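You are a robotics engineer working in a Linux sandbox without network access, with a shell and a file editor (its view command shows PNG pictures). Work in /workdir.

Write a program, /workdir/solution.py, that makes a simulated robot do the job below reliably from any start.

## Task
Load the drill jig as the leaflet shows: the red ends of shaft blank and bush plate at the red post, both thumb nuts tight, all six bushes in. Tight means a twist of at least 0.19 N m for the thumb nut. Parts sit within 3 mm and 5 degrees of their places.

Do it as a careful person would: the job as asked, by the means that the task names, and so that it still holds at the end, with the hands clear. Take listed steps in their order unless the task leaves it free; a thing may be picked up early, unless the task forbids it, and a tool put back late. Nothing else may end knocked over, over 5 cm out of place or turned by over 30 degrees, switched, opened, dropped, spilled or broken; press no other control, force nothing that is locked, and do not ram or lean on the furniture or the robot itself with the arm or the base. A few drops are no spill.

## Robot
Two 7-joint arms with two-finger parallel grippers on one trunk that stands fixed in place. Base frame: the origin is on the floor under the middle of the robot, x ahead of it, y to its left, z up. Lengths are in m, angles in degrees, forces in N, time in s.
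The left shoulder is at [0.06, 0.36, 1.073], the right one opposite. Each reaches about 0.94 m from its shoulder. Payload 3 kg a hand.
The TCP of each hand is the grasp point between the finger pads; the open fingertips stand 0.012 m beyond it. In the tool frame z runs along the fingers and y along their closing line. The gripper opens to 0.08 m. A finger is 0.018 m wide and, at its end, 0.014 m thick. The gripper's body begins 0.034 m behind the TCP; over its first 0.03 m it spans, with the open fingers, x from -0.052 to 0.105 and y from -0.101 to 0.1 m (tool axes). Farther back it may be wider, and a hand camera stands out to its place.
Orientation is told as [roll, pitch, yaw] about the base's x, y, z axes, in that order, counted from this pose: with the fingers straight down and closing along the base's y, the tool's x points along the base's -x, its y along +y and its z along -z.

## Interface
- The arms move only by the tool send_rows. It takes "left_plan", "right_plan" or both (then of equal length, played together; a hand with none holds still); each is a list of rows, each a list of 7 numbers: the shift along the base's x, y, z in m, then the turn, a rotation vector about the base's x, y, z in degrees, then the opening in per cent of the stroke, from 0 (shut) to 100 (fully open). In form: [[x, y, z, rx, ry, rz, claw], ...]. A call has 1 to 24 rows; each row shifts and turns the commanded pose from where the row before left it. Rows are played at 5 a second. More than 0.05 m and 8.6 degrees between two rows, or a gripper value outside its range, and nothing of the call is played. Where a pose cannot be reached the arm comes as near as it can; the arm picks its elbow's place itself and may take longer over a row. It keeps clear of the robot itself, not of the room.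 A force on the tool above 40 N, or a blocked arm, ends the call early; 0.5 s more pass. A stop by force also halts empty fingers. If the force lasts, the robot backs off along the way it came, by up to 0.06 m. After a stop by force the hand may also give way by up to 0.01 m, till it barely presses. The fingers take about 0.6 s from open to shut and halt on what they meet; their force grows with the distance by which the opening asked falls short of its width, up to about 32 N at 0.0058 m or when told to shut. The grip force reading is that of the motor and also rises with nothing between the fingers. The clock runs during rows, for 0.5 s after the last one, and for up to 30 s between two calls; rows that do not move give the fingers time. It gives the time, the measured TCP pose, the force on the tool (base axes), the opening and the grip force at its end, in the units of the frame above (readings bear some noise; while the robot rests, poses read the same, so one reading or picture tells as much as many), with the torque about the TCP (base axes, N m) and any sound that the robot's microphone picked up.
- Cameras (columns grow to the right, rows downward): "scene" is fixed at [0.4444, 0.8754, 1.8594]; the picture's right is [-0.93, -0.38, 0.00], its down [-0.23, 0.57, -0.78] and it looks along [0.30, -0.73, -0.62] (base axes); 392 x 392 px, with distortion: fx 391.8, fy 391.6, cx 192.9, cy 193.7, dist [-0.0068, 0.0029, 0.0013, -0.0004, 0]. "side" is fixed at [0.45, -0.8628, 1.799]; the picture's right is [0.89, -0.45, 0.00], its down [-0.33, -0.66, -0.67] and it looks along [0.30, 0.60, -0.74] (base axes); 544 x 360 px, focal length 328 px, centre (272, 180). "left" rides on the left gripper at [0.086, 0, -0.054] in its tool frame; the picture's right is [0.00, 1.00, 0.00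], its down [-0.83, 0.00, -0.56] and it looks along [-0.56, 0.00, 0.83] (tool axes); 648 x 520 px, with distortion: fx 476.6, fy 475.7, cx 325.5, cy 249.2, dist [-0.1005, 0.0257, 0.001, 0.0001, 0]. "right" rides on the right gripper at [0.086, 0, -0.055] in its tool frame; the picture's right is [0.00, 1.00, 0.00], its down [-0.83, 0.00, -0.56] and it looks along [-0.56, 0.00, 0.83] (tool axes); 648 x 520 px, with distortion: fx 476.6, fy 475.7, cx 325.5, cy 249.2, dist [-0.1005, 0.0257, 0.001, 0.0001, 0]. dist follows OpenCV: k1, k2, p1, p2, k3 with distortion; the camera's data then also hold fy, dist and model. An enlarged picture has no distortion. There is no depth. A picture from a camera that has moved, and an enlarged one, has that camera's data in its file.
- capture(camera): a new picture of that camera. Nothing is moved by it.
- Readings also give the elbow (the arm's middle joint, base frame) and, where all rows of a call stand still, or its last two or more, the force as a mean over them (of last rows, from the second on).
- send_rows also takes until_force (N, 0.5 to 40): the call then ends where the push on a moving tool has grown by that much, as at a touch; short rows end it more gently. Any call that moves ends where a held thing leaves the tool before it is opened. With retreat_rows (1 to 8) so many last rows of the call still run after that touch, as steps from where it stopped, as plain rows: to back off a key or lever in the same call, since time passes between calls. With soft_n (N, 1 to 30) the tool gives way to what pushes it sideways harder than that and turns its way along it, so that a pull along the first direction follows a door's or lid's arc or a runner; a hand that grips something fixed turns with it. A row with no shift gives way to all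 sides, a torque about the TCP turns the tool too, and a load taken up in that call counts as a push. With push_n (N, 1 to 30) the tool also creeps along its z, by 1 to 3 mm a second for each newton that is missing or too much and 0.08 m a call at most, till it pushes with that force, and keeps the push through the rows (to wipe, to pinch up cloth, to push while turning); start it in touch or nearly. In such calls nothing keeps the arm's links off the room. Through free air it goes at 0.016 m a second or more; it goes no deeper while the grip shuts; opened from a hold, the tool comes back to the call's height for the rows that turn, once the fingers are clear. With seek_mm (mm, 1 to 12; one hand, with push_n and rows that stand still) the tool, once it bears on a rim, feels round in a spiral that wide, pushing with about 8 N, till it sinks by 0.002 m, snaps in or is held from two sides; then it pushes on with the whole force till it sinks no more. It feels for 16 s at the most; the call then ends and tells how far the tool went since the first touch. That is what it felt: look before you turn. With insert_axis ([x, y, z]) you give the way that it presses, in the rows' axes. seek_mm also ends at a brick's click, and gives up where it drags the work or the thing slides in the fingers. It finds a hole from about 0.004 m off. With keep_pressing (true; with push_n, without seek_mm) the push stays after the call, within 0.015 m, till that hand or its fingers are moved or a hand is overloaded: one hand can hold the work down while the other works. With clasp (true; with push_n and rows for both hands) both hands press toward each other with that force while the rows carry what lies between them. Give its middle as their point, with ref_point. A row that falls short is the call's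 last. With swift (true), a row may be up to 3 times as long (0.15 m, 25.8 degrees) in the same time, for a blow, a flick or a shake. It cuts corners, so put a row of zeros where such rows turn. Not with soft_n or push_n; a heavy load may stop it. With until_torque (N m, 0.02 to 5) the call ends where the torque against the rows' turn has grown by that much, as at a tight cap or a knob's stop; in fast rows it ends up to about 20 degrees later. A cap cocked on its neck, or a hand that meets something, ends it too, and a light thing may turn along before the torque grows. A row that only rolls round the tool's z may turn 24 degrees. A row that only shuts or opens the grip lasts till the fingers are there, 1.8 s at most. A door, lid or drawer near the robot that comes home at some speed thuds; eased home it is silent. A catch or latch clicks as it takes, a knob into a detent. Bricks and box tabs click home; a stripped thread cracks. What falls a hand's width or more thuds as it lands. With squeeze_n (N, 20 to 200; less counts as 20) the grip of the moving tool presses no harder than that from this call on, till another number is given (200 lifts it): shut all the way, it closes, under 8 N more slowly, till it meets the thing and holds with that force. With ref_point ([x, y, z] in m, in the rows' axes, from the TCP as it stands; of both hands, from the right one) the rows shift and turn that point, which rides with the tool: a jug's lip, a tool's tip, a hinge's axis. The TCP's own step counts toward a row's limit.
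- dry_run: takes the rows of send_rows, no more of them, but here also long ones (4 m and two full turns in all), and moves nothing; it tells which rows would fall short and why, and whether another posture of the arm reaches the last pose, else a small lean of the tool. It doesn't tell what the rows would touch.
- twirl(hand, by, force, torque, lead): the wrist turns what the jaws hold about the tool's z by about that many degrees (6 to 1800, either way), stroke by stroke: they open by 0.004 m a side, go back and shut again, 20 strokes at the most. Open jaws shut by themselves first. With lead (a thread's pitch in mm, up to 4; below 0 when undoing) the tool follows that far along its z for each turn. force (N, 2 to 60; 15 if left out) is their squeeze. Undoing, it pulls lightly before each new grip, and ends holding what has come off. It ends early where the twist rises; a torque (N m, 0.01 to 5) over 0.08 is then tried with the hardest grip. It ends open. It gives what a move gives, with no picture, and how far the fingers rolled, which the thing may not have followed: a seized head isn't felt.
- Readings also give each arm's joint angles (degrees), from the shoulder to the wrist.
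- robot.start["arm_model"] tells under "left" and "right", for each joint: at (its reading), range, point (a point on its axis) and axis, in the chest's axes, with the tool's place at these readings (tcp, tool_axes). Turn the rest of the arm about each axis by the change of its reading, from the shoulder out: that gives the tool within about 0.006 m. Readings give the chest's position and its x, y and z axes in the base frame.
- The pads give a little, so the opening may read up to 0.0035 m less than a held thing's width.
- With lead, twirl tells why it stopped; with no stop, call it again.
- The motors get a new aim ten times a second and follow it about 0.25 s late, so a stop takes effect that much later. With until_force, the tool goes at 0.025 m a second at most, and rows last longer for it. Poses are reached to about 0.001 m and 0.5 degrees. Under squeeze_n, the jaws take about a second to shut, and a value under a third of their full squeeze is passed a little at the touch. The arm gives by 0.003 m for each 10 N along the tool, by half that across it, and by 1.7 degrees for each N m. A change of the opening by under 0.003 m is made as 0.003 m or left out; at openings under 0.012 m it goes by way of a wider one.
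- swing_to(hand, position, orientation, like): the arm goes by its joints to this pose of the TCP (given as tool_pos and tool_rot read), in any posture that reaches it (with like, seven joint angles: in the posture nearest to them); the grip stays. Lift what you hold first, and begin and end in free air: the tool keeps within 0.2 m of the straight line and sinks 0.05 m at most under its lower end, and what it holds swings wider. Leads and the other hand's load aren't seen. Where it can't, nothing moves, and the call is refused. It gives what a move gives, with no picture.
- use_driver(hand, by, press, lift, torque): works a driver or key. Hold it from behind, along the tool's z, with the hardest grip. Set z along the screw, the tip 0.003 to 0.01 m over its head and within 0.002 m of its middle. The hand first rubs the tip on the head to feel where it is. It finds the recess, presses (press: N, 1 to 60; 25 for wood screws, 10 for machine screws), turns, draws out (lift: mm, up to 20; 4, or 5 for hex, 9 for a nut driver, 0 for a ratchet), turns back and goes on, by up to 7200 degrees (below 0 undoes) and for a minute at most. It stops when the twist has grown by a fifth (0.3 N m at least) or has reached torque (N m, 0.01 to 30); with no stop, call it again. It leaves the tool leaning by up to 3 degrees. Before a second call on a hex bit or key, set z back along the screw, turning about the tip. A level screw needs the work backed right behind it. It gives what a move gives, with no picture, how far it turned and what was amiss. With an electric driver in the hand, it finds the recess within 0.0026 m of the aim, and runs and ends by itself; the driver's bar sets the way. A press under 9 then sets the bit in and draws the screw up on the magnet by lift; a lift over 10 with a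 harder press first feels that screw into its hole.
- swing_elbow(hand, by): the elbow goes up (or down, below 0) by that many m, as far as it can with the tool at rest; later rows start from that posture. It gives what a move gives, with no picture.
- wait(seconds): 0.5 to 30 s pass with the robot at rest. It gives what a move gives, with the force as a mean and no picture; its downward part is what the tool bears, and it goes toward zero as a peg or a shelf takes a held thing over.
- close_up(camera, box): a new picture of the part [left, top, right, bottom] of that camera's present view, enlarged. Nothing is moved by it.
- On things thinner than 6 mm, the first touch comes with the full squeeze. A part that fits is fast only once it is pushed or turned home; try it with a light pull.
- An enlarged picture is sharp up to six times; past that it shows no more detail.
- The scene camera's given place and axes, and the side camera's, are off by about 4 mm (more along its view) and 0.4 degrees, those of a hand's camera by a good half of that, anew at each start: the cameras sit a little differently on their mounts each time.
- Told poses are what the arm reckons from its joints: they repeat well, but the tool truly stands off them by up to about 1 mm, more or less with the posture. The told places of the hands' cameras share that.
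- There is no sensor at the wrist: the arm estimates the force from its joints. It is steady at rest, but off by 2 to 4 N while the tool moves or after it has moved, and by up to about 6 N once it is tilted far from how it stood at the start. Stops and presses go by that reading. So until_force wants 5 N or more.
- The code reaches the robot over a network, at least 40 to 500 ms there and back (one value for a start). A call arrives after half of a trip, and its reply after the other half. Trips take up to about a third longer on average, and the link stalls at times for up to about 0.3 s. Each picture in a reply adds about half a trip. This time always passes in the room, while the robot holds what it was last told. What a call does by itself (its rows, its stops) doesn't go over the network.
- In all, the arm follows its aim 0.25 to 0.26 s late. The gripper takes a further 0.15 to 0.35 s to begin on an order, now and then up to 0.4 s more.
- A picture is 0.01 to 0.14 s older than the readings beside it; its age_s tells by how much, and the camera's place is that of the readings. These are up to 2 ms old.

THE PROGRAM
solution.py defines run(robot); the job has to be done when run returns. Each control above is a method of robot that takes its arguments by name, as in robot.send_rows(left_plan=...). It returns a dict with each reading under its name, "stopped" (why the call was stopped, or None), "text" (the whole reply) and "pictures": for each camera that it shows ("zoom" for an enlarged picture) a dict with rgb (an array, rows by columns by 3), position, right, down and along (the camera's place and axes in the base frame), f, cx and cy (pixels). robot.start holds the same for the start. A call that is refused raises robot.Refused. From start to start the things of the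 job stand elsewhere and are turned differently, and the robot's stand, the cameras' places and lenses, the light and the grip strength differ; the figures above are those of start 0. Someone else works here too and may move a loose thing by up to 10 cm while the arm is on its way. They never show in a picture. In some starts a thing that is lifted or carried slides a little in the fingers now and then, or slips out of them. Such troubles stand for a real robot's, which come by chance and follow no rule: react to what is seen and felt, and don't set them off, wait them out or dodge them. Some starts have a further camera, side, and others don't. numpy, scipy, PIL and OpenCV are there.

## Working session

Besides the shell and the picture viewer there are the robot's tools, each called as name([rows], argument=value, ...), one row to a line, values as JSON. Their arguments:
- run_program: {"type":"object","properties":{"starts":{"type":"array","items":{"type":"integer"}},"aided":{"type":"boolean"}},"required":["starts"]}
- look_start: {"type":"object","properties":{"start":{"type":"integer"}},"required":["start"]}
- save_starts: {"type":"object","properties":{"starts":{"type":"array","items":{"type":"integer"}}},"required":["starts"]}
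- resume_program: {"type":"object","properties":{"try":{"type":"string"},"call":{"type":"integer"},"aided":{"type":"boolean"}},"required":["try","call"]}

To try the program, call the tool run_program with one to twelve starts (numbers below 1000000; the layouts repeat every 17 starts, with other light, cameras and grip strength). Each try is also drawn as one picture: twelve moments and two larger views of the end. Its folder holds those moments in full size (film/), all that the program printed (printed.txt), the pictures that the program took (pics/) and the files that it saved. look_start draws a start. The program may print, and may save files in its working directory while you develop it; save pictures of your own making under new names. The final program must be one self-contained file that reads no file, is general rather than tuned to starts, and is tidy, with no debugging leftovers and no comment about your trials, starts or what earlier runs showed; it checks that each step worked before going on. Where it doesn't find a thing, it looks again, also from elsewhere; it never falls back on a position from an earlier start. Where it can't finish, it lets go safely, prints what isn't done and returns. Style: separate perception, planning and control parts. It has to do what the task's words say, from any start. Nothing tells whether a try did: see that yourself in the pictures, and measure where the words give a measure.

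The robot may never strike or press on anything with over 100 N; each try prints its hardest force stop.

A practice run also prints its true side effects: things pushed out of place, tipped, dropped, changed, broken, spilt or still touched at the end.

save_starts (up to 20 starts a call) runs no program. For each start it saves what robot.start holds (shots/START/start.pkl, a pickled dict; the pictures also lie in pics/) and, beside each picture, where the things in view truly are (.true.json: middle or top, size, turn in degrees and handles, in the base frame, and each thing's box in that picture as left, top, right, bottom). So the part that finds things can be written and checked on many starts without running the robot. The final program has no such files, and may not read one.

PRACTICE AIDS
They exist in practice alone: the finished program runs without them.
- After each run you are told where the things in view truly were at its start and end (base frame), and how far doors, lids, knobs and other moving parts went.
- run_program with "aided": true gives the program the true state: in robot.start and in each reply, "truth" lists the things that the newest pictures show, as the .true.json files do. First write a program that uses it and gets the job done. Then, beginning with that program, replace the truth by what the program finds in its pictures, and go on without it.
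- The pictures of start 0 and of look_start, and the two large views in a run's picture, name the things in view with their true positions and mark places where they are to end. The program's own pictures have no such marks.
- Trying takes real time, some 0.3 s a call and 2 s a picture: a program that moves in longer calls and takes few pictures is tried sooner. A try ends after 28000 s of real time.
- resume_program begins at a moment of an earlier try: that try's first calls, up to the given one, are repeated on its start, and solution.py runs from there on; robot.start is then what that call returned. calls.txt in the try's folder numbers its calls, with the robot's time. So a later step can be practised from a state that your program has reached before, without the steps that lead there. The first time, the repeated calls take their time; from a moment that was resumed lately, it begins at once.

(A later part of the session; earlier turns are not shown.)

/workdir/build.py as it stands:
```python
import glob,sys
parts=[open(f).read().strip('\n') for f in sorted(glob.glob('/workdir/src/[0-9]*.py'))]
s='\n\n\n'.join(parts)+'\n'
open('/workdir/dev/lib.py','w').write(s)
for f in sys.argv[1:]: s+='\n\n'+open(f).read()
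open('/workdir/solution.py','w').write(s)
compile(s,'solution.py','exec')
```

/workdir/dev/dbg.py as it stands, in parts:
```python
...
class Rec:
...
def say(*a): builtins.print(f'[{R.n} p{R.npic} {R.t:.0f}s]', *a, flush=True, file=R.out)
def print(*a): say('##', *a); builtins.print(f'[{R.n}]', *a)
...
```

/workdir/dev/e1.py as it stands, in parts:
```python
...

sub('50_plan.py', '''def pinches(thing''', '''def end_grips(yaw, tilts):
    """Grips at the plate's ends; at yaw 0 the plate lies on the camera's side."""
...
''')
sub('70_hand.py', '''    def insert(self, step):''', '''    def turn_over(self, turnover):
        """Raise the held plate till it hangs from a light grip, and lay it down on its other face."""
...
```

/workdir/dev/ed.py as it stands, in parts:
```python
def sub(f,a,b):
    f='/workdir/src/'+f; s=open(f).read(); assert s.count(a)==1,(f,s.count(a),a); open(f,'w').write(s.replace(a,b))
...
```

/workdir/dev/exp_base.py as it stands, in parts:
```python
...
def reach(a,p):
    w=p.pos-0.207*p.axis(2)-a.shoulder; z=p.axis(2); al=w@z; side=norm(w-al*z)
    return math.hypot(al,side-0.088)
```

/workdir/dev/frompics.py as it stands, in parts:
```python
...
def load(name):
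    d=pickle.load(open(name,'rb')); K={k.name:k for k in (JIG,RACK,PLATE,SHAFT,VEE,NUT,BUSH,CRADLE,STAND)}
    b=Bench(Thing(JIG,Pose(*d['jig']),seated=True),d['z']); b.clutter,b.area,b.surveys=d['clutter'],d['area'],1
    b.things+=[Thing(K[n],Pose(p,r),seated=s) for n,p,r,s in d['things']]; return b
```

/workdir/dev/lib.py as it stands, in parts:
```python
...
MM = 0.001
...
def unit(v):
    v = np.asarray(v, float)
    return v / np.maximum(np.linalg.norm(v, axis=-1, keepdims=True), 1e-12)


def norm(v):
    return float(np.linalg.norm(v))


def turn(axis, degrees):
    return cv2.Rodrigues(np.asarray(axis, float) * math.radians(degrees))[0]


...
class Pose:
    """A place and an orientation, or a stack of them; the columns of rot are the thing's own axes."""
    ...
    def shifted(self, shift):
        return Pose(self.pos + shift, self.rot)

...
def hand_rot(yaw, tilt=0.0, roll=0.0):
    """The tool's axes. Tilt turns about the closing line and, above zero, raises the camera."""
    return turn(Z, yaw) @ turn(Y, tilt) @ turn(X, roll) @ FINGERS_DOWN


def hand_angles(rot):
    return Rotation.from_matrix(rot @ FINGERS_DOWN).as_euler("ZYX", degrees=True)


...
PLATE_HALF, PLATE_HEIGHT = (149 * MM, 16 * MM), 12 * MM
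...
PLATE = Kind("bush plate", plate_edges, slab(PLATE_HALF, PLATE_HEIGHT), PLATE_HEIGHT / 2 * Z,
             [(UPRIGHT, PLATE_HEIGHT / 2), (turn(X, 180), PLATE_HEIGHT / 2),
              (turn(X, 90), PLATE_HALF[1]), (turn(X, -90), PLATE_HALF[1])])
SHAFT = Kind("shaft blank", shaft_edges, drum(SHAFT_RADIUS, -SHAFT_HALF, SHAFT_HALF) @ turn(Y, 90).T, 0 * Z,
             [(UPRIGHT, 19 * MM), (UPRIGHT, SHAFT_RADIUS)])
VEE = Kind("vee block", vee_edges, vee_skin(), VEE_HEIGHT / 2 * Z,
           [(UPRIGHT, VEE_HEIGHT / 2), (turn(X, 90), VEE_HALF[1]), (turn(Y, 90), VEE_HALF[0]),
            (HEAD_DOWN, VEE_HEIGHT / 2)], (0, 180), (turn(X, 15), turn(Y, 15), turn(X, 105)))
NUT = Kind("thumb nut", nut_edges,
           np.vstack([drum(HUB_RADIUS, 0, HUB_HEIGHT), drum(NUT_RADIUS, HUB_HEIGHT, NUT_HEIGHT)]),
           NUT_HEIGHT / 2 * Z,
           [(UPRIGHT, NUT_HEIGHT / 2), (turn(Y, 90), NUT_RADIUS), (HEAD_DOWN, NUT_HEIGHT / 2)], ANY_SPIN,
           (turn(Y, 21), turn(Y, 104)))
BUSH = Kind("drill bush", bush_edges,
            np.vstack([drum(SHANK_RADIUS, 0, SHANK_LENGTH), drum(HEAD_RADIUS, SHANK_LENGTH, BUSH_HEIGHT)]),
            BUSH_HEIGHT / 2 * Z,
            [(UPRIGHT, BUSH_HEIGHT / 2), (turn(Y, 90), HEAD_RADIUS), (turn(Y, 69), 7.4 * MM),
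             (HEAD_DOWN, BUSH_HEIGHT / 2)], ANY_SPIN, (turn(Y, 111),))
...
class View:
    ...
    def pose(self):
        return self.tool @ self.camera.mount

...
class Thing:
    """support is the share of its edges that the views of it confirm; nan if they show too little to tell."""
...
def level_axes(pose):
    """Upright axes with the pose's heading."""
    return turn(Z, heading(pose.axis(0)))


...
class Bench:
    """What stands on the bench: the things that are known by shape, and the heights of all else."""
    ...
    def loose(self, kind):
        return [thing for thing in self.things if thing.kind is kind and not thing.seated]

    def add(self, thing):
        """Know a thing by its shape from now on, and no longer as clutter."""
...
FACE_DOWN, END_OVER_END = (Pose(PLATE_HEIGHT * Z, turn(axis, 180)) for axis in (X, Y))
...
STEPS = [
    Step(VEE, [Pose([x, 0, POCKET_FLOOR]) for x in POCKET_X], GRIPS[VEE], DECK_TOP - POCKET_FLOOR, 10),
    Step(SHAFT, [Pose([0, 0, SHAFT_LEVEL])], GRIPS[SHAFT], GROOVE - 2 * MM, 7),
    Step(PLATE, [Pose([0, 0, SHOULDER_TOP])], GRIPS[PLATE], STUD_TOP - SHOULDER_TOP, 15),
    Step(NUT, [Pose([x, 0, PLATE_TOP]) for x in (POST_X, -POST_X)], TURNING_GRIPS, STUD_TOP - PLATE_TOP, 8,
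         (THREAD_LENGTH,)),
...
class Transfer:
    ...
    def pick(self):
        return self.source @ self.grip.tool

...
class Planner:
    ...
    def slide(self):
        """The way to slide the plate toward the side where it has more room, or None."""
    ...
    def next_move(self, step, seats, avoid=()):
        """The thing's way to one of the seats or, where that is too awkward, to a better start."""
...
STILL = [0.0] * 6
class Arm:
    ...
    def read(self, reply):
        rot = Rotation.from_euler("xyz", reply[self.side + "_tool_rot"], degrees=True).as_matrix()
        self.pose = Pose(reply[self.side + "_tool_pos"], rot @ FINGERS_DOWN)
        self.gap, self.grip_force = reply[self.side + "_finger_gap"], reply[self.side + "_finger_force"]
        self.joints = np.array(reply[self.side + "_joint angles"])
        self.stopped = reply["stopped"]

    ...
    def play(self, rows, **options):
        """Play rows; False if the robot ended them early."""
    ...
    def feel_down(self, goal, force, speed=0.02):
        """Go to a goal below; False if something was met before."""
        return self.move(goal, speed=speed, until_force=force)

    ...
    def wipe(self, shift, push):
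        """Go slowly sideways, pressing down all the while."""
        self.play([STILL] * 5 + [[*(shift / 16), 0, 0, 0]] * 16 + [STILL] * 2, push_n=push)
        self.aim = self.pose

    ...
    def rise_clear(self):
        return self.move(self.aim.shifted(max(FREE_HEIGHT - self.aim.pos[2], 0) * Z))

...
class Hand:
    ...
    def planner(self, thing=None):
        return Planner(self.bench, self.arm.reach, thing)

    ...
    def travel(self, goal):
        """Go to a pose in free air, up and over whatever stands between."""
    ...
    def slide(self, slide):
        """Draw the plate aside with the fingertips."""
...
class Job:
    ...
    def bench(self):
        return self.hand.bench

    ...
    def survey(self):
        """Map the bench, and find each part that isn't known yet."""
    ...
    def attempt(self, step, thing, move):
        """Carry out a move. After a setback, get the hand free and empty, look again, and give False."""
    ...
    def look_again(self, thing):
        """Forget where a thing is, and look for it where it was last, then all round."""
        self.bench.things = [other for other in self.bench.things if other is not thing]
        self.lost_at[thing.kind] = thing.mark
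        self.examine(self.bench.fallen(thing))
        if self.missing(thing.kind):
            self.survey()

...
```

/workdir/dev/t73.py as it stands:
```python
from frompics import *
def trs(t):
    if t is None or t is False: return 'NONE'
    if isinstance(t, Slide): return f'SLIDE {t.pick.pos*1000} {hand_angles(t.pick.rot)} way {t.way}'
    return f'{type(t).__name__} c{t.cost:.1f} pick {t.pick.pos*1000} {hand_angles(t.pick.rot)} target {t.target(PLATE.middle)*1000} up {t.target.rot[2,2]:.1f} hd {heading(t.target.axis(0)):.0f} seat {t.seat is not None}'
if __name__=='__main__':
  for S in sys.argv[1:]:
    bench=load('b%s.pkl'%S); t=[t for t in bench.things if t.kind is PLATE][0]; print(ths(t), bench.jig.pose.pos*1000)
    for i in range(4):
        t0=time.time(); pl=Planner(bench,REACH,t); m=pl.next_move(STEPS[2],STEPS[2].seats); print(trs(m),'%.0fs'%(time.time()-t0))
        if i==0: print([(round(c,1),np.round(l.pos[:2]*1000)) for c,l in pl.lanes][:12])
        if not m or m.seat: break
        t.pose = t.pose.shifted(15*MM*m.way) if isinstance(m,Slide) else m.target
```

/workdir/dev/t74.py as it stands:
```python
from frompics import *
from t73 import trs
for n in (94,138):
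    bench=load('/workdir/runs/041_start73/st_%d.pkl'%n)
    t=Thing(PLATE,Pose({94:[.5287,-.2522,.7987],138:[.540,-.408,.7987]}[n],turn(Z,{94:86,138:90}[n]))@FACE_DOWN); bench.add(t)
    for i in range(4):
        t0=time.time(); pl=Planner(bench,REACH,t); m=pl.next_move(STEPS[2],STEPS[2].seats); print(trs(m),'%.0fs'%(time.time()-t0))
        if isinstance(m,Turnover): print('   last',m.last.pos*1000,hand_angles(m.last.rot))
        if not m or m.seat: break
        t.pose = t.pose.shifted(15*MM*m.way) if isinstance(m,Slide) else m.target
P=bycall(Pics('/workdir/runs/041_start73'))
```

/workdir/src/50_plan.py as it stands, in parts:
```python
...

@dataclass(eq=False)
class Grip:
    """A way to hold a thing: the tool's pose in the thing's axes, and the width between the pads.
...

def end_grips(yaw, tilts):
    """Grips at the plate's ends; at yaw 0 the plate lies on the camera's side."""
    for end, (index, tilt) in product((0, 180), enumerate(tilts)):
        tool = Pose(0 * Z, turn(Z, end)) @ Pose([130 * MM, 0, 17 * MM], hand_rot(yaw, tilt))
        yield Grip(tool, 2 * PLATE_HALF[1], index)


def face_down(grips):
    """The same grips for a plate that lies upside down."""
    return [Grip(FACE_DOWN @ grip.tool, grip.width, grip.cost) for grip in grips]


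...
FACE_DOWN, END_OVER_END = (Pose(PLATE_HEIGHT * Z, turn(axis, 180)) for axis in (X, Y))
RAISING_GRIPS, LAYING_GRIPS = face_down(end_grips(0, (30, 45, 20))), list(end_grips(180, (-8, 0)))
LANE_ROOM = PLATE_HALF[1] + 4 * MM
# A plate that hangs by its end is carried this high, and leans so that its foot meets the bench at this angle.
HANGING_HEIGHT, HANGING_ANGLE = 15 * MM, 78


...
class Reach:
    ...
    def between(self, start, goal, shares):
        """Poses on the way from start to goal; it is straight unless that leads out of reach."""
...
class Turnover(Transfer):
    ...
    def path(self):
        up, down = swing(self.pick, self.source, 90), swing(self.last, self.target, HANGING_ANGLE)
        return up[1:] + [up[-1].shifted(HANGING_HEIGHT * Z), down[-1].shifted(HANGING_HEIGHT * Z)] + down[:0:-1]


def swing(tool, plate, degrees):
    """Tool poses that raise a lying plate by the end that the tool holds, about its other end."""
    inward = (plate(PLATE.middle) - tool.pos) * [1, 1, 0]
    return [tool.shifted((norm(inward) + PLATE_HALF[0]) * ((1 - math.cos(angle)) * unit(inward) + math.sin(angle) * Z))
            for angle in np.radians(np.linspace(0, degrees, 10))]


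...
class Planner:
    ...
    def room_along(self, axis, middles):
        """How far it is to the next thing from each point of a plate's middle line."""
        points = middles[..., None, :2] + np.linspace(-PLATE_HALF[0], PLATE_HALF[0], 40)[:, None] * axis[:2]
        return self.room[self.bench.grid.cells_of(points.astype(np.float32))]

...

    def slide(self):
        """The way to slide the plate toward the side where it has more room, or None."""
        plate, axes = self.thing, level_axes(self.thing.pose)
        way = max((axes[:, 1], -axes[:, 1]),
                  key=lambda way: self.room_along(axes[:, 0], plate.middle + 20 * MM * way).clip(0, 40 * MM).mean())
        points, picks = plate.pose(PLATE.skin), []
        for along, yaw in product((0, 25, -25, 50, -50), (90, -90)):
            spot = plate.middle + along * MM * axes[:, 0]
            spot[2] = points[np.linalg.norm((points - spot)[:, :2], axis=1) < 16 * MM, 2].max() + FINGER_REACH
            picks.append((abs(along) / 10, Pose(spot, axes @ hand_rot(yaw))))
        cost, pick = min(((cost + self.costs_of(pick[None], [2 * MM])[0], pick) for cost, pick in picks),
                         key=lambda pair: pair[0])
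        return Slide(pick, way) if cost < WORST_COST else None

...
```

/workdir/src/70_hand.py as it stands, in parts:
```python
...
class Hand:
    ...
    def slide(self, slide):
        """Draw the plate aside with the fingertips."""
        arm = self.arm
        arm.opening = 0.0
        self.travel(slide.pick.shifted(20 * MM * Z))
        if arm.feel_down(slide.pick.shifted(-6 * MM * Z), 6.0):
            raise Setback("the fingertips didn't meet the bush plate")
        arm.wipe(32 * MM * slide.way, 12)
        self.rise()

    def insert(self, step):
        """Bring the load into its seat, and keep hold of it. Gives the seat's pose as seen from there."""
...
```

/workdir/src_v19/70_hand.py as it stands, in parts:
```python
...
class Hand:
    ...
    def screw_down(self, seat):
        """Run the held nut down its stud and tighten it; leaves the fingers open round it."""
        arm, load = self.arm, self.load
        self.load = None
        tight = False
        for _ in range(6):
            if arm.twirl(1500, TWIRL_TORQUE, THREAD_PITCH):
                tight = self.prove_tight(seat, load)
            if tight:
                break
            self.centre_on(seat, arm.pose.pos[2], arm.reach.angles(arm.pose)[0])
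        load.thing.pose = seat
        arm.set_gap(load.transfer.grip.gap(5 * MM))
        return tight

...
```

```bash
cd /workdir && grep -v -- "-> None" runs/043_start78/trace.txt | grep -v remap | cut -c1-260 | head -60
```

```text
[32 p15 48s] locate_jig [ 572.4 -229.8  800. ] [-90.   0.   0.] mount [ 1.6  0.7 -0.7] (9s)
[32 p15 48s] recognise bush plate guess [ 485.6 -330.4  805.9] -> bush plate [ 487.1 -226.4  805.9] up 1.00 s0.84 err [ 0.1  0.6 -0.1] tilt 0 yaw -91.0 col 0.59 
[32 p15 48s] PLAN bush plate [ 487.1 -226.4  805.9] up -1.00 s0.84 err [ 0.1  0.6 -0.1] tilt 0 yaw -91.0 :: SLIDE [ 487.1 -226.4  823.9] [-0.9  0.   0. ] way [ 1. -0.  0.]
[34 p15 78s] send_rows {'until_force': 6.0} stopped in row 9 : FORCE;  z 824.5
[35 p15 80s] send_rows {'push_n': 12} stops so far: 1, the hardest at 40 N | stopped in row 9 : the force on the tool passed its limit at 40 N (the readings are from after the stop);  z 824.2
[66 p28 136s] recognise bush plate guess [ 486.3 -330.4  805.8] -> bush plate [ 487.8 -226.4  805.8] up 1.00 s0.80 err [ 0.8 -0.4 -0.2] tilt 0 yaw -91.0 col 0.61 
[66 p28 136s] PLAN bush plate [ 487.8 -226.4  805.8] up -1.00 s0.80 err [ 0.8 -0.4 -0.2] tilt 0 yaw -91.0 :: SLIDE [ 487.8 -226.4  823.8] [-0.9  0.   0. ] way [ 1. -0.  0.]
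[68 p28 163s] send_rows {'until_force': 6.0} stops so far: 1, the hardest at 40 N | stopped in row 9 : FORCE;  z 824.4
[69 p28 166s] send_rows {'push_n': 12} stops so far: 2, the hardest at 40 N | stopped in row 8 : the force on the tool passed its limit at 40 N (the readings are from after the stop);  z 824.4
[99 p41 209s] recognise bush plate guess [ 486.8 -330.4  806. ] -> bush plate [ 488.4 -226.4  806. ] up 1.00 s0.84 err [ 0.4 -0.4 -0. ] tilt 0 yaw -91.0 col 0.50 
[99 p41 209s] PLAN bush plate [ 488.4 -226.4  806. ] up -1.00 s0.84 err [ 0.4 -0.4 -0. ] tilt 0 yaw -91.0 :: SLIDE [ 488.4 -226.4  824. ] [-0.9  0.   0. ] way [-1.  0. -0.]
[101 p41 234s] send_rows {'until_force': 6.0} stops so far: 2, the hardest at 40 N | stopped in row 9 : FORCE;  z 824.7
[135 p54 299s] recognise bush plate guess [ 468.9 -329.1  805.7] -> bush plate [ 469.9 -225.1  805.7] up 1.00 s0.80 err [ 0.9 -0.1 -0.3] tilt 0 yaw -91.0 col 0.51 
[135 p54 299s] PLAN bush plate [ 469.9 -225.1  805.7] up -1.00 s0.80 err [ 0.9 -0.1 -0.3] tilt 0 yaw -91.0 :: SLIDE [ 469.9 -225.1  823.7] [-0.6  0.   0. ] way [ 1. -0.  0.]
[137 p54 325s] send_rows {'until_force': 6.0} stops so far: 2, the hardest at 40 N | stopped in row 9 : FORCE;  z 824.5
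[138 p54 327s] send_rows {'push_n': 12} stops so far: 3, the hardest at 40 N | stopped in row 9 : the force on the tool passed its limit at 40 N (the readings are from after the stop);  z 824.6
[170 p67 385s] recognise bush plate guess [ 469.4 -328.9  805.9] -> bush plate [ 470.5 -224.9  805.9] up 1.00 s0.79 err [ 0.5  0.1 -0.1] tilt 0 yaw -91.0 col 0.57 
[172 p67 411s] send_rows {'until_force': 6.0} stops so far: 3, the hardest at 40 N | stopped in row 8 : FORCE;  z 824.4
[173 p67 414s] send_rows {'push_n': 12} stops so far: 4, the hardest at 40 N | stopped in row 9 : the force on the tool passed its limit at 40 N (the readings are from after the stop);  z 824.5
[176 p67 419s] send_rows {'until_force': 6.0} stops so far: 4, the hardest at 40 N | stopped in row 8 : FORCE;  z 824.6
[177 p67 421s] send_rows {'push_n': 12} stops so far: 5, the hardest at 40 N | stopped in row 8 : the force on the tool passed its limit at 40 N (the readings are from after the stop);  z 824.4
[205 p80 462s] recognise bush plate guess [ 470.7 -329.1  805.8] -> bush plate [ 471.8 -225.1  805.8] up 1.00 s0.83 err [ 0.8 -0.1 -0.2] tilt 0 yaw -91.0 col 0.52 
[205 p80 462s] PLAN bush plate [ 471.8 -225.1  805.8] up 1.00 s0.83 err [ 0.8 -0.1 -0.2] tilt 0 yaw -91.0 :: SLIDE [ 471.8 -225.1  823.8] [-0.6  0.   0. ] way [ 1. -0.  0.]
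[207 p80 489s] send_rows {'until_force': 6.0} stops so far: 5, the hardest at 40 N | stopped in row 8 : FORCE;  z 824.4
[208 p80 491s] send_rows {'push_n': 12} stops so far: 6, the hardest at 40 N | stopped in row 9 : the force on the tool passed its limit at 40 N (the readings are from after the stop);  z 824.6
[239 p93 548s] recognise bush plate guess [ 471.3 -329.   805.7] -> bush plate [ 472.3 -225.   805.7] up 1.00 s0.84 err [ 0.3  0.  -0.3] tilt 0 yaw -91.0 col 0.60 
[239 p93 548s] PLAN bush plate [ 472.3 -225.   805.7] up 1.00 s0.84 err [ 0.3  0.  -0.3] tilt 0 yaw -91.0 :: SLIDE [ 472.3 -225.   823.7] [-0.6  0.   0. ] way [ 1. -0.  0.]
[241 p93 575s] send_rows {'until_force': 6.0} stops so far: 6, the hardest at 40 N | stopped in row 8 : FORCE;  z 824.5
[242 p93 578s] send_rows {'push_n': 12} stops so far: 7, the hardest at 40 N | stopped in row 10 : the force on the tool passed its limit at 40 N (the readings are from after the stop);  z 824.5
[270 p106 620s] recognise bush plate guess [ 473.1 -328.9  805.7] -> bush plate [ 473.9 -224.9  805.7] up 1.00 s0.83 err [ 0.9  0.1 -0.3] tilt 0 yaw -90.0 col 0.58 
[270 p106 620s] PLAN bush plate [ 473.9 -224.9  805.7] up 1.00 s0.83 err [ 0.9  0.1 -0.3] tilt 0 yaw -90.0 :: SLIDE [ 473.9 -224.9  823.7] [-0.4  0.   0. ] way [ 1. -0.  0.]
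[272 p106 647s] send_rows {'until_force': 6.0} stops so far: 7, the hardest at 40 N | stopped in row 8 : FORCE;  z 824.4
[273 p106 649s] send_rows {'push_n': 12} stops so far: 8, the hardest at 40 N | stopped in row 9 : the force on the tool passed its limit at 40 N (the readings are from after the stop);  z 824.6
[301 p119 690s] recognise bush plate guess [ 473.5 -329.2  805.7] -> bush plate [ 474.5 -225.2  805.7] up 1.00 s0.86 err [ 0.5 -0.2 -0.3] tilt 0 yaw -90.0 col 0.55 
[301 p119 690s] PLAN bush plate [ 474.5 -225.2  805.7] up 1.00 s0.86 err [ 0.5 -0.2 -0.3] tilt 0 yaw -90.0 :: SLIDE [ 474.5 -225.2  823.7] [-0.5  0.   0. ] way [ 1. -0.  0.]
[303 p119 715s] send_rows {'until_force': 6.0} stops so far: 8, the hardest at 40 N | stopped in row 8 : FORCE;  z 824.5
[304 p119 717s] send_rows {'push_n': 12} stops so far: 9, the hardest at 40 N | stopped in row 10 : the force on the tool passed its limit at 40 N (the readings are from after the stop);  z 824.5
[337 p132 776s] recognise bush plate guess [ 474.7 -329.2  805.8] -> bush plate [ 475.5 -225.2  805.8] up 1.00 s0.79 err [ 0.5 -0.2 -0.2] tilt 0 yaw -90.0 col 0.59 
[337 p132 776s] PLAN bush plate [ 475.5 -225.2  805.8] up 1.00 s0.79 err [ 0.5 -0.2 -0.2] tilt 0 yaw -90.0 :: SLIDE [ 475.5 -225.2  823.8] [-0.5  0.   0. ] way [ 1. -0.  0.]
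[339 p132 801s] send_rows {'until_force': 6.0} stops so far: 9, the hardest at 40 N | stopped in row 8 : FORCE;  z 824.5
[340 p132 804s] send_rows {'push_n': 12} stops so far: 10, the hardest at 40 N | stopped in row 9 : the force on the tool passed its limit at 40 N (the readings are from after the stop);  z 824.6
[341 p132 806s] ## Setback: enough surveys for a test.
[342 p132 808s] Traceback (most recent call last):
  File "solution.py", line 2386, in run
    job.do_step(step); job.clear_off(); print('done')
    ~~~~~~~~~~~^^^^^^
  File "solution.py", line 2236, in do_step
    elif not self.attempt(step, thing, move):
             ~~~~~~~~~~~~^^^^^^^^^^^^^^^^^^^
  File "solution.py", line 2201, in attempt
    self.look_again(thing)
    ~~~~~~~~~~~~~~~^^^^^^^
  File "solution.py", line 2210, in look_again
    self.survey()
    ~~~~~~~~~~~^^
  File "solution.py", line 2391, in sv
    if s.looks_round >= 10: raise Setback('enough surveys for a test')
                            ^^^^^^^^^^^^^^^^^^^^^^^^^^^^^^^^^^^^^^^^^^
<run_path>.Setback: enough surveys for a test
```

```bash
cd /workdir && grep "PLAN bush plate" runs/040_start74/trace.txt | cut -c1-120; cat > dev/flip.py <<'E'


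def run(robot):
    global R, JOB
    R = Rec(robot)
    def T():
        d = R.capture(camera='right'); return [(np.round(np.array(t['centre'])*1000), t['yaw'], t['tilt']) for t in d.get('truth', []) if t['name'] == 'bush plate']
    try:
        job = JOB = Job(R); hand = job.hand; arm = hand.arm
        arm.rise_clear()
        job.find_jig = lambda: Pose([0.622, -0.23, 0.8], turn(Z, -90))
        for kind in (VEE, SHAFT, NUT, BUSH): job.open_seats[kind] = []
        remap = Bench.remap
        def rm(s, views):
            first = not s.surveys; remap(s, views)
            if first:
                for st in STEPS[:2]:
                    for seat in st.seats: s.add(Thing(st.kind, s.jig.pose @ seat, seated=True))
        Bench.remap = rm
        job.survey()
        step = STEPS[2]
        plate = job.bench.loose(PLATE)[0]
        s = hand.planner(plate).slide(); arm.opening = 0.0; pick = s.pick; hand.travel(pick.shifted(20 * MM * Z))
        for mode, push, n, lean in (('push', 6, 16, 0), ('push', 8, 40, 0), ('pos', 0, 16, 0), ('pos', 1, 16, 0), ('push', 8, 16, 20), ('push', 8, 16, -20)):
            for sign in (-1, 1):
                t0 = T(); p = Pose([t0[0][0][0] / 1000, t0[0][0][1] / 1000, pick.pos[2]], hand_rot(0, lean * sign))
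                arm.move(p.shifted(20 * MM * Z)); arm.feel_down(p.shifted(-8 * MM * Z), 6.0); F = R.last['right_contact_force']
                rows = [[sign * 24 * MM / n, 0, 0, 0, 0, 0]] * n
                ok = arm.play([STILL] * 3 + rows, push_n=push) if mode == 'push' else arm.play([[0, 0, -push * MM, 0, 0, 0]] + rows)
                F2 = R.last['right_contact_force']; arm.aim = arm.pose; arm.move(arm.aim.shifted(30 * MM * Z))
                say('WIPE', mode, push, n, lean, sign, ok, F, F2, T()[0][0] - t0[0][0])
        job.look_again(plate)
        for i in range(5):
            plate = job.bench.loose(PLATE)[0]
            if plate.pose.rot[2, 2] > 0: plate.pose = plate.pose @ FACE_DOWN
            move = job.hand.planner(plate).next_move(step, step.seats)
            if isinstance(move, Slide): break
            job.attempt(step, plate, move)
        print('done')
    except Exception:
        say(traceback.format_exc()); builtins.print('CRASH', traceback.format_exc()[-300:])
E
python3 build.py dev/dbg.py dev/flip.py
```

```text
[160 p51 332s] PLAN bush plate [ 544.2 -210.7  806. ] up 1.00 s0.83 err [-0.8  0.3 -0. ] tilt 0 yaw -86.0 :: c3.0 g1.0 s
```

resume_program(try="040_start74", call=160, aided=true)

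```text
start 74: the program ran to its end; ended at 692 s after 185 calls; force stops 5, the hardest at 40 N; side effects: jig plate on the floor; picture: runs/044_start74/film.png
truly, at the start (base frame, m): vee block middle [0.648, -0.43, 0.815], turned -8.0 degrees; vee block middle [0.696, -0.302, 0.815], turned 169.0 degrees; shaft blank middle [0.474, -0.23, 0.819], turned 90.0 degrees; bush plate middle [0.545, -0.211, 0.806], turned -86.0 degrees; drill bush middle [0.466, -0.058, 0.81], turned -96.0 degrees; drill bush middle [0.534, -0.026, 0.815], turned -90.0 degrees; drill bush middle [0.611, -0.057, 0.81], turned -114.0 degrees; drill bush middle [0.551, 0.073, 0.81], turned 171.0 degrees; drill bush middle [0.674, -0.021, 0.81], turned 23.0 degrees; drill bush middle [0.59, 0.104, 0.81], turned -119.0 degrees; thumb nut middle [0.468, -0.008, 0.807], turned -88.0 degrees; thumb nut middle [0.522, -0.503, 0.807], turned -64.0 degrees; green plug middle [0.463, 0.121, 0.806], turned -180.0 degrees; red plug middle [0.494, 0.126, 0.806], turned 0.0 degrees; blue plug middle [0.521, 0.121, 0.806], turned -180.0 degrees; yellow plug middle [0.55, 0.126, 0.806], turned -180.0 degrees
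truly, at the end (base frame, m): vee block middle [0.622, -0.284, 0.825], turned -90.0 degrees; vee block middle [0.622, -0.168, 0.825], turned 90.0 degrees; shaft blank middle [0.622, -0.229, 0.838], turned -90.0 degrees; bush plate middle [0.298, -0.145, 0.006], turned -137.0 degrees; drill bush middle [0.466, -0.058, 0.81], turned -96.0 degrees; drill bush middle [0.534, -0.026, 0.815], turned -90.0 degrees; drill bush middle [0.611, -0.057, 0.81], turned -114.0 degrees; drill bush middle [0.551, 0.073, 0.81], turned 171.0 degrees; drill bush middle [0.674, -0.021, 0.81], turned 23.0 degrees; drill bush middle [0.59, 0.104, 0.81], turned -119.0 degrees; thumb nut middle [0.468, -0.008, 0.807], turned -88.0 degrees; thumb nut middle [0.522, -0.503, 0.807], turned -64.0 degrees; power key of the roller stand middle [0.742, -0.41, 0.821], slid to -0.0 (shut 0.0, open 0.002); idle roller middle [0.772, -0.41, 0.85], turned to 0.0 degrees (shut 0.0, open 360.0); driven roller middle [0.798, -0.41, 0.85], turned to 0.0 degrees (shut 0.0, open 360.0); reject crate middle [0.82, -0.09, 0.837], turned -90.0 degrees
truly, parts that move: idle roller turns from 0 (shut) to 360 (open) degrees: 0 at the start, 0 to 0 on the way, 0 at the end; power key of the roller stand slides from 0 (shut) to 2 (open) mm: -0 at the start, -0 to -0 on the way, -0 at the end; driven roller turns from 0 (shut) to 360 (open) degrees: 0 at the start, 0 to 0 on the way, 0 at the end; right bench drawer slides from 0 (shut) to 340 (open) mm: 0 at the start, 0 to 0 on the way, 0 at the end
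[157] Setback: the bush plate slipped out of the fingers.
CRASH Traceback (most recent call last):
  File "solution.py", line 2396, in run
    plate = job.bench.loose(PLATE)[0]
            ~~~~~~~~~~~~~~~~~~~~~~^^^
IndexError: list index out of range
```

```bash
cd /workdir && grep -v -- "-> None" runs/044_start74/trace.txt | grep -v "remap\|: FORCE" | cut -c1-240 | head -70
```

```text
[29 p14 378s] locate_jig [ 621.5 -229.9  799.3] [-90.   0.   0.] mount [-0.9 -0.9 -0.7] (9s)
[29 p14 378s] recognise bush plate guess [ 550.8 -314.5  805.3] -> bush plate [ 544.1 -210.7  805.3] up 1.00 s0.88 err [-0.9  0.3 -0.7] tilt 0 yaw -86.0 col 0.45 
[36 p16 415s] WIPE push 6 16 0 -1 True [-1.2, 0.2, 0.6] [4.9, -0.5, 6.8] [-12.   0.   0.]
[40 p17 421s] send_rows {'push_n': 6} stops so far: 1, the hardest at 40 N | stopped in row 6 : the force on the tool passed its limit at 40 N (the readings are from after the stop);  z 824.0
[42 p18 422s] WIPE push 6 16 0 1 False [-0.4, -0.9, 0.6] [-0.2, -0.4, 1.1] [0. 0. 0.]
[45 p19 426s] send_rows {'until_force': 6.0} stops so far: 2, the hardest at 40 N | stopped in row 8 : the force on the tool passed its limit at 40 N (the readings are from after the stop);  z 823.9
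[49 p20 437s] WIPE push 8 40 0 -1 True [-2.0, -0.6, 1.6] [6.7, -1.1, 7.4] [-14.  -1.   0.]
[53 p21 444s] send_rows {'push_n': 8} stops so far: 3, the hardest at 40 N | stopped in row 9 : the force on the tool passed its limit at 40 N (the readings are from after the stop);  z 824.0
[55 p22 445s] WIPE push 8 40 0 1 False [-1.1, -1.6, 0.0] [-0.6, -1.7, -0.9] [0. 0. 0.]
[61 p24 454s] WIPE pos 0 16 0 -1 True [-0.4, -0.6, -0.1] [2.1, -0.8, -0.7] [0. 0. 0.]
[67 p26 463s] WIPE pos 0 16 0 1 True [-0.7, -0.2, 0.5] [-2.1, 0.5, -0.8] [0. 0. 0.]
[73 p28 473s] WIPE pos 1 16 0 -1 True [-1.8, 0.1, 0.4] [2.5, -1.1, 3.4] [0. 0. 0.]
[77 p29 481s] send_rows {} stops so far: 4, the hardest at 40 N | stopped in row 17 : the force on the tool passed its limit at 40 N (the readings are from after the stop);  z 823.9
[79 p30 482s] WIPE pos 1 16 0 1 False [-1.8, 0.0, 0.2] [-2.0, -1.5, -1.5] [1. 1. 0.]
[85 p32 493s] WIPE push 8 16 20 -1 True [-0.5, -1.3, 0.0] [14.8, -0.6, 15.0] [-9.  0.  0.]
[91 p34 504s] WIPE push 8 16 20 1 True [-1.1, -1.4, 0.7] [-4.0, -1.6, 8.9] [0. 0. 0.]
[97 p36 514s] WIPE push 8 16 -20 -1 True [-0.1, 0.0, -0.1] [-0.1, 0.2, 0.3] [-1.  0.  0.]
[101 p37 521s] send_rows {'push_n': 8} stops so far: 5, the hardest at 40 N | stopped in row 9 : the force on the tool passed its limit at 40 N (the readings are from after the stop);  z 826.2
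[103 p38 522s] WIPE push 8 16 -20 1 False [-2.4, -0.6, -0.1] [-3.9, 1.0, 2.6] [1. 0. 0.]
[131 p51 578s] recognise bush plate guess [ 503.8 -314.5  805.3] -> bush plate [ 510.7 -210.8  805.3] up 1.00 s0.89 err [-0.3  0.2 -0.7] tilt 0 yaw -94.0 col 0.50 
[131 p51 578s] PLAN bush plate [ 510.7 -210.8  805.3] up -1.00 s0.89 err [-0.3  0.2 -0.7] tilt 0 yaw -94.0 :: TURNOVER c26.0 pick [519.4 -81.1 816.3] [86.2 30.   0. ] last [ 500.  -370.4  816.3] [86.2 -8.   0. ] target [ 508.7 -240.7  799.3
[135 p52 607s] again 1 bush plate [ 510.8 -210.9  805.2] up -1.00 s1.00 err [-0.2  0.1 -0.8] tilt 0 yaw -94.0
[143 p53 620s] take gap 31.9 hold [109.9  -0.   70. ] [ -0.  -30.1   0. ] joints [ 41.8  28.3  -4.3 113.4 -23.1  61.6 -33.2] 
[156 p53 646s] send_rows {} stops so far: 5, the hardest at 40 N | stopped in row 1 : the held thing left the tool;  z 1101.3
[157 p53 647s] ## Setback: the bush plate slipped out of the fingers.
[158 p53 649s] send_rows {} heard: thud | stops so far: 5, the hardest at 40 N z 1126.5
[159 p53 653s] send_rows {} heard: thud, thud | stops so far: 5, the hardest at 40 N z 1038.2
[185 p66 692s] Traceback (most recent call last):
  File "solution.py", line 2396, in run
    plate = job.bench.loose(PLATE)[0]
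            ~~~~~~~~~~~~~~~~~~~~~~^^^
IndexError: list index out of range
```

```bash
cd /workdir && cat > /tmp/r.py <<'E'
import pickle,numpy as np,sys
np.set_printoptions(precision=1,suppress=True,linewidth=170)
f=open(f'runs/{sys.argv[1]}/rec.pkl','rb'); n=0
while True:
    try: name,kw,d=pickle.load(f)
    except EOFError: break
    if int(sys.argv[2])<=n<=int(sys.argv[3]) and 'right_tool_pos' in d: print(n,len(kw.get('right_plan',[])),d['t'],np.array(d['right_tool_pos'])*1000,d['right_tool_rot'],d['right_finger_gap'],d['right_finger_force'],d['right_contact_force'],d['right_wrist_torque'],(d['stopped'] or '')[:60])
    n+=1
E
python3 /tmp/r.py 044_start74 142 159; python3 /tmp/r.py 042_start73 126 132; cat runs/038_start73/printed.txt
```

```text
142 3 618.2 [519.4 -81.  816.6] [0.0, 30.1, 86.1] 0.0319 36.5 [2.8, 0.4, -0.5] [0.19, 0.23, 0.17] 
143 6 620.2 [519.1 -80.8 846.9] [0.1, 30.3, 86.2] 0.0319 37.1 [0.9, 0.4, -1.1] [0.53, 0.01, -0.03] 
144 3 621.5 [519.2 -80.8 847. ] [0.1, 30.3, 86.2] 0.0319 18.6 [0.7, 0.8, -0.6] [0.31, 0.03, -0.02] 
145 5 623.3 [519.3 -85.3 865.9] [0.1, 30.2, 86.2] 0.0319 19.0 [0.6, 0.8, -2.8] [0.08, 0.11, 0.04] 
146 7 625.4 [518.3 -98.  911.6] [0.0, 30.2, 86.3] 0.0319 18.8 [1.8, 0.6, -4.1] [0.19, 0.08, 0.15] 
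147 7 627.5 [ 517.  -117.5  956.3] [-0.1, 30.4, 86.2] 0.0319 19.9 [1.5, 1.3, -3.5] [0.19, 0.16, 0.02] 
148 7 629.6 [ 515.  -145.6  996.1] [0.0, 30.3, 86.3] 0.0319 19.9 [0.7, 2.3, -2.5] [0.07, -0.02, 0.01] 
149 7 631.7 [ 513.1 -180.3 1030.4] [0.0, 30.2, 86.3] 0.0319 20.2 [0.7, 1.6, -2.5] [0.05, 0.01, 0.1] 
150 7 633.8 [ 510.3 -220.4 1058.9] [0.0, 30.1, 86.3] 0.0319 20.0 [1.1, 1.9, -2.8] [0.13, 0.15, 0.06] 
151 7 635.9 [ 507.4 -264.7 1079. ] [0.0, 30.1, 86.3] 0.0314 18.2 [2.0, 1.7, -2.7] [0.16, 0.02, 0.08] 
152 7 638.0 [ 504.2 -311.1 1091.6] [0.1, 30.2, 86.3] 0.0319 19.9 [1.5, 2.0, -3.3] [0.14, 0.18, -0.03] 
153 7 640.2 [ 501.1 -359.7 1095.7] [0.1, 30.2, 86.4] 0.0319 20.3 [0.7, 0.4, -4.0] [0.21, -0.03, 0.12] 
154 2 641.3 [ 501.  -358.8 1110.3] [0.1, 30.2, 86.4] 0.0319 19.7 [0.1, -0.2, -4.8] [0.25, -0.09, 0.06] 
155 17 645.4 [ 515.2 -149.5 1105.2] [-0.1, -7.9, 86.3] 0.0319 19.8 [-1.4, -1.6, -3.0] [0.11, -0.34, 0.12] 
156 2 646.1 [ 515.5 -149.7 1101.3] [-0.1, -8.0, 86.4] 0.0216 0.0 [-3.2, -1.3, 0.0] [0.32, -0.41, 0.13] stopped in row 1 (right hand): the held thing left the tool;
157 3 647.4 [ 515.5 -149.7 1101.3] [-0.1, -8.0, 86.4] 0.0 28.9 [-3.3, -1.3, 0.4] [0.3, -0.44, 0.13] 
158 6 649.3 [ 515.2 -150.  1126.5] [-0.1, -8.0, 86.4] 0.0 28.6 [-0.7, -1.3, -1.2] [0.24, -0.18, -0.01] 
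159 13 652.7 [ 547.9 -439.8 1038.2] [0.1, 21.9, 20.0] 0.0799 0.1 [1.4, 1.3, 0.0] [-0.01, 0.01, 0.27] 
126 3 912.0 [ 542.3 -533.9  816.2] [-0.3, 30.2, -90.6] 0.032 35.9 [0.7, 0.5, -0.3] [0.04, 0.21, 0.16] 
127 6 914.0 [ 541.6 -534.   845.9] [-0.4, 30.2, -90.7] 0.032 36.2 [2.8, 0.2, -5.3] [-0.13, 0.28, 0.06] 
128 3 915.3 [ 541.7 -534.   846. ] [0.0, 30.4, -90.4] 0.032 21.7 [1.8, -0.1, -5.1] [0.01, 0.26, 0.09] 
129 5 917.0 [ 541.5 -530.1  864.4] [0.0, 30.3, -90.4] 0.032 21.7 [1.0, -1.4, -5.1] [0.11, 0.14, 0.07] 
130 7 918.7 [ 541.9 -518.4  906.1] [-0.3, 29.9, -90.6] 0.0211 0.0 [3.2, 0.1, -1.2] [-0.05, 0.3, 0.14] stopped in row 5 (right hand): the held thing left the tool;
131 3 920.0 [ 541.9 -518.3  906. ] [-0.3, 29.9, -90.6] 0.0 28.2 [3.2, 0.0, -1.5] [-0.03, 0.32, 0.13] 
132 6 922.0 [ 542.3 -518.5  931.4] [-0.3, 29.9, -90.6] 0.0 28.3 [2.0, 0.4, -1.4] [-0.05, 0.24, 0.07] 
[(array([ 544., -285.,  806.]), -93.0, 0)]
True [ 551.4 -145.7  816.7]
gap 0.032 36.0
gap 0.032 21.3 [(array([ 544., -285.,  806.]), -93.0, 0)]
True [ 549.4 -182.9  957.8] [87.4 34.8  0.3] gap 32.0 [(array([ 544., -302.,  878.]), -93.0, 29)]
True [ 544.5 -287.1 1059.7] [86.8 27.5 -0.1] gap 32.0 [(array([ 541., -355.,  930.]), -93.0, 58)]
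True [ 537.1 -429.9 1097.6] [87.1 20.   0. ] gap 32.0 [(array([ 537., -427.,  949.]), -92.0, 87)]
[(array([ 537., -427.,  976.]), -93.0, 87)] [(array([ 537., -427.,  976.]), -89.0, 87)]
10 [(array([ 538., -403.,  979.]), 87.0, 97)]
0 [(array([ 539., -393.,  982.]), 87.0, 101)]
-10 [(array([ 539., -401.,  981.]), 86.0, 98)]
-20 [(array([ 539., -397.,  983.]), 87.0, 100)]
[(array([ 552., -147.,  985.]), 87.0, 99)]
[(array([ 551., -147.,  953.]), 87.0, 99)]
True [ 542.4 -323.5 1056.1] [ 87.1 -13.7   0. ] gap 32.0 [(array([ 547., -240.,  932.]), 87.0, 120)]
True [ 536.7 -428.   959. ] [87.1 -7.2 -0.1] gap 32.0 [(array([ 544., -295.,  884.]), 87.0, 148)]
True [ 535.2 -465.2  833.5] [87.1 -0.9  0.1] gap 32.0 [(array([ 544., -312.,  820.]), 87.0, 175)]
False [ 535.4 -465.5  811.8]
[(array([ 544., -312.,  806.]), 87.0, 180)] meant [ 541.6 -329.9  800. ]
```

View /workdir/runs/044_start74/film.png

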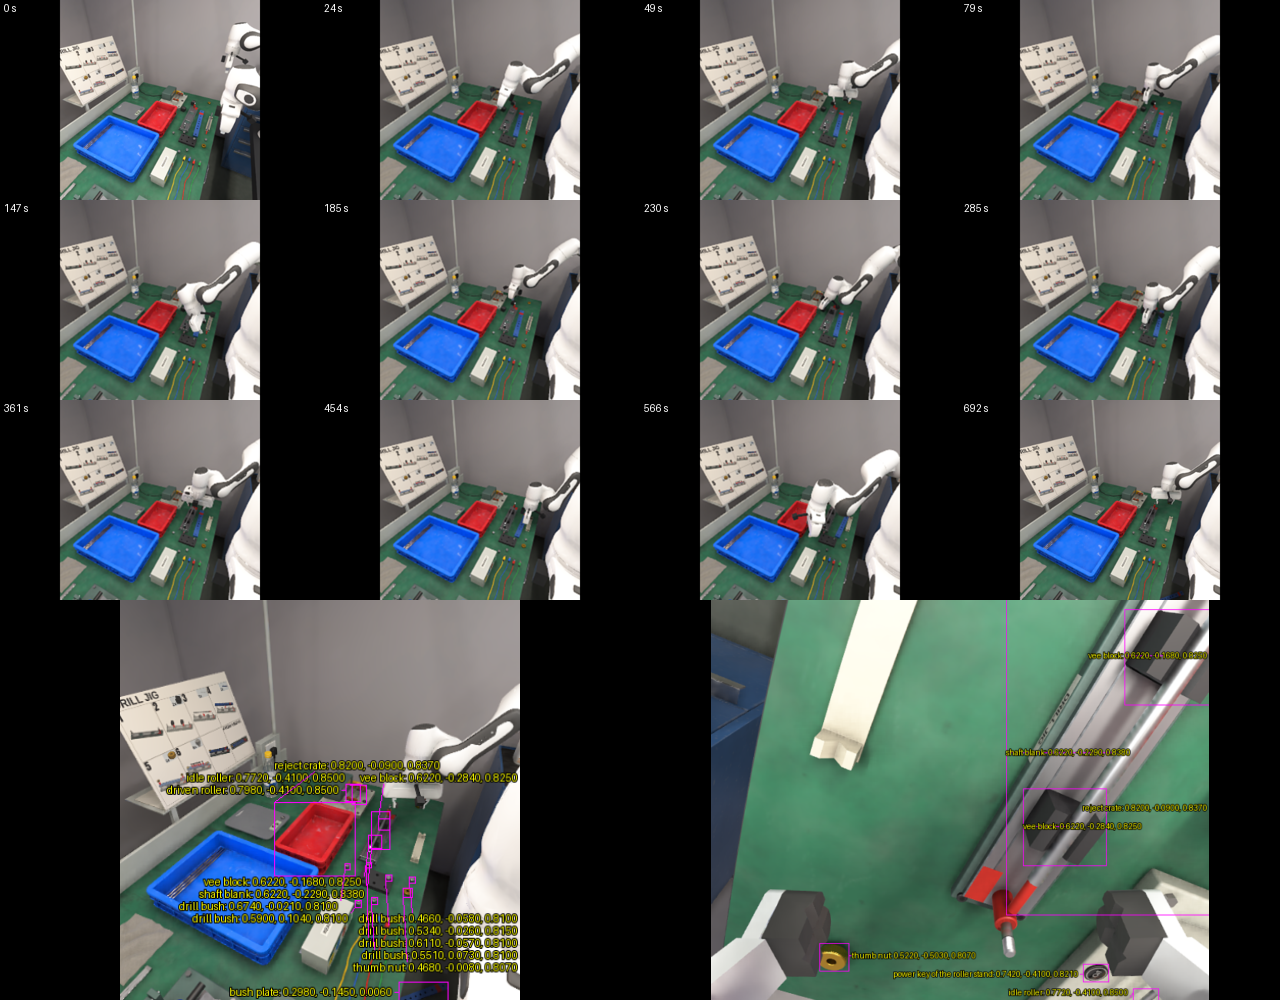

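```bash
cd /workdir && cat > /tmp/e.py <<'E'
import sys; sys.path.insert(0,'/workdir/dev')
from ed import *
between('50_plan.py','def end_grips(','def face_down(','''def end_grips(yaw):
    """Deep grips at the plate's ends; at yaw 0 the plate lies on the camera's side."""
    for end in (0, 180):
        tool = Pose(0 * Z, turn(Z, end)) @ Pose([132 * MM, 0, 14 * MM], hand_rot(yaw))
        yield Grip(tool, 2 * PLATE_HALF[1], 0.0)


''')
sub('50_plan.py','face_down(end_grips(0, (30, 45, 20))), list(end_grips(180, (-8, 0)))','face_down(end_grips(0)), list(end_grips(180))')
sub('50_plan.py','''# A plate that hangs by its end is carried this high, and leans so that its foot meets the bench at this angle.
HANGING_HEIGHT, HANGING_ANGLE = 15 * MM, 78
''','''# A plate that hangs by its end is carried this high; the tool's tilt makes its foot meet the bench at this angle.
HANGING_HEIGHT, HANGING_TILT, HANGING_ANGLE = 15 * MM, -22, 78
''')
sub('50_plan.py','''        up, down = swing(self.pick, self.source, 90), swing(self.last, self.target, HANGING_ANGLE)
''','''        up, down = swing(self.pick, self.source, 90, 0), swing(self.last, self.target, HANGING_ANGLE, HANGING_TILT)
''')
between('50_plan.py','def swing(','@dataclass(eq=False)\nclass Slide','''def swing(tool, plate, degrees, tilt):
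    """Tool poses that raise a lying plate by the end that the tool holds, about its other end."""
    inward, yaw = (plate(PLATE.middle) - tool.pos) * [1, 1, 0], hand_angles(tool.rot)[0]
    for share in np.linspace(0, 1, 10):
        angle = math.radians(share * degrees)
        arc = (1 - math.cos(angle)) * unit(inward) + math.sin(angle) * Z
        yield Pose(tool.pos + (norm(inward) + PLATE_HALF[0]) * arc, hand_rot(yaw, share * tilt))


''')
sub('50_plan.py','''        up, down = swing(self.pick, self.source, 90, 0), swing(self.last, self.target, HANGING_ANGLE, HANGING_TILT)
''','''        up = list(swing(self.pick, self.source, 90, 0))
        down = list(swing(self.last, self.target, HANGING_ANGLE, HANGING_TILT))
''')
between('50_plan.py','    def slide(self):','        points, picks = plate.pose','''    def slide(self):
        """The way to draw the plate toward the robot, if it has more room on that side; or None."""
        plate, axes = self.thing, level_axes(self.thing.pose)
        way = axes[:, 1] * np.sign(axes[:, 1] @ (self.reach.shoulder - plate.middle))
        ahead, behind = (self.room_along(axes[:, 0], plate.middle + side * 20 * MM * way).clip(0, 40 * MM).mean()
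                         for side in (1, -1))
        if ahead < behind:
            return None
''')
sub('70_hand.py','''        if arm.feel_down(slide.pick.shifted(-6 * MM * Z), 6.0):''','''        if arm.feel_down(slide.pick.shifted(-6 * MM * Z), 6.0, 0.01):''')
sub('70_hand.py','arm.wipe(32 * MM * slide.way, 12)','arm.wipe(28 * MM * slide.way, 8)')
E
python3 /tmp/e.py; python3 build.py; python3 dev/lint.py; cd dev; python3 t73.py 71 73 | cut -c1-200 | grep -v "^\[("; python3 t74.py 2>&1 | head -8; cd ..
python3 - <<'E'
s=open('/workdir/dev/flip.py').read()
a=s.index("        plate = job.bench.loose(PLATE)[0]\n        s = hand"); b=s.index("        for i in range(5)")
open('/workdir/dev/flip.py','w').write(s[:a]+s[b:].replace('range(5)','range(6)'))
E
python3 build.py dev/dbg.py dev/flip.py
```

```text
undefined []
unused []
long []
bush plate [ 591.3 -282.1  806.3] [ -87.3    0.  -180. ] snan [ 670.9 -281.2  800.5]
Transfer c2.5 pick [ 591.3 -282.1  817.3] [92.7  0.   0. ] target [ 586.9 -371.2  806.5] up -1.0 hd -90 seat False 1s
Turnover c2.0 pick [ 587.  -239.2  814.5] [90.  0.  0.] target [ 586.9 -401.2  806.5] up 1.0 hd 90 seat False 0s
Transfer c4.9 pick [ 586.9 -377.2  817.5] [-90.   0.   0.] target [ 670.9 -281.2  849.5] up 1.0 hd -90 seat True 0s
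bush plate [ 561.1 -292.6  804.7] [-92.8   0.    0. ] snan [ 620.8 -280.8  798.8]
SLIDE [ 561.1 -292.6  822.7] [-2.8  0.   0. ] way [-1.  0. -0.] 0s
Transfer c3.0 pick [ 546.1 -291.8  815.7] [87.2  0.   0. ] target [ 620.8 -280.8  847.8] up 1.0 hd -90 seat True 0s
Transfer c20.2 pick [ 532.  -204.3  818.7] [86.  0. -0.] target [ 539.8 -322.5  804.7] up -1.0 hd -90 seat False 1s
Turnover c4.0 pick [ 539.9 -190.5  812.7] [89.9  0.   0. ] target [ 539.8 -322.5  804.7] up 1.0 hd 90 seat False 0s
   last [ 539.7 -454.5  812.7] [89.9 -0.   0. ]
Transfer c3.9 pick [ 539.8 -306.5  815.7] [-90.1   0.    0. ] target [ 621.8 -280.5  847.7] up 1.0 hd -90 seat True 0s
Turnover c4.3 pick [ 540.  -540.   812.7] [-90.   0.   0.] target [ 540.  -468.   804.7] up 1.0 hd -90 seat False 0s
   last [ 540.  -336.   812.7] [-90.   0.   0.]
Transfer c3.3 pick [ 540.  -452.   813.2] [90.  0. -0.] target [ 621.8 -280.5  847.7] up 1.0 hd -90 seat True 0s
Traceback (most recent call last):
```

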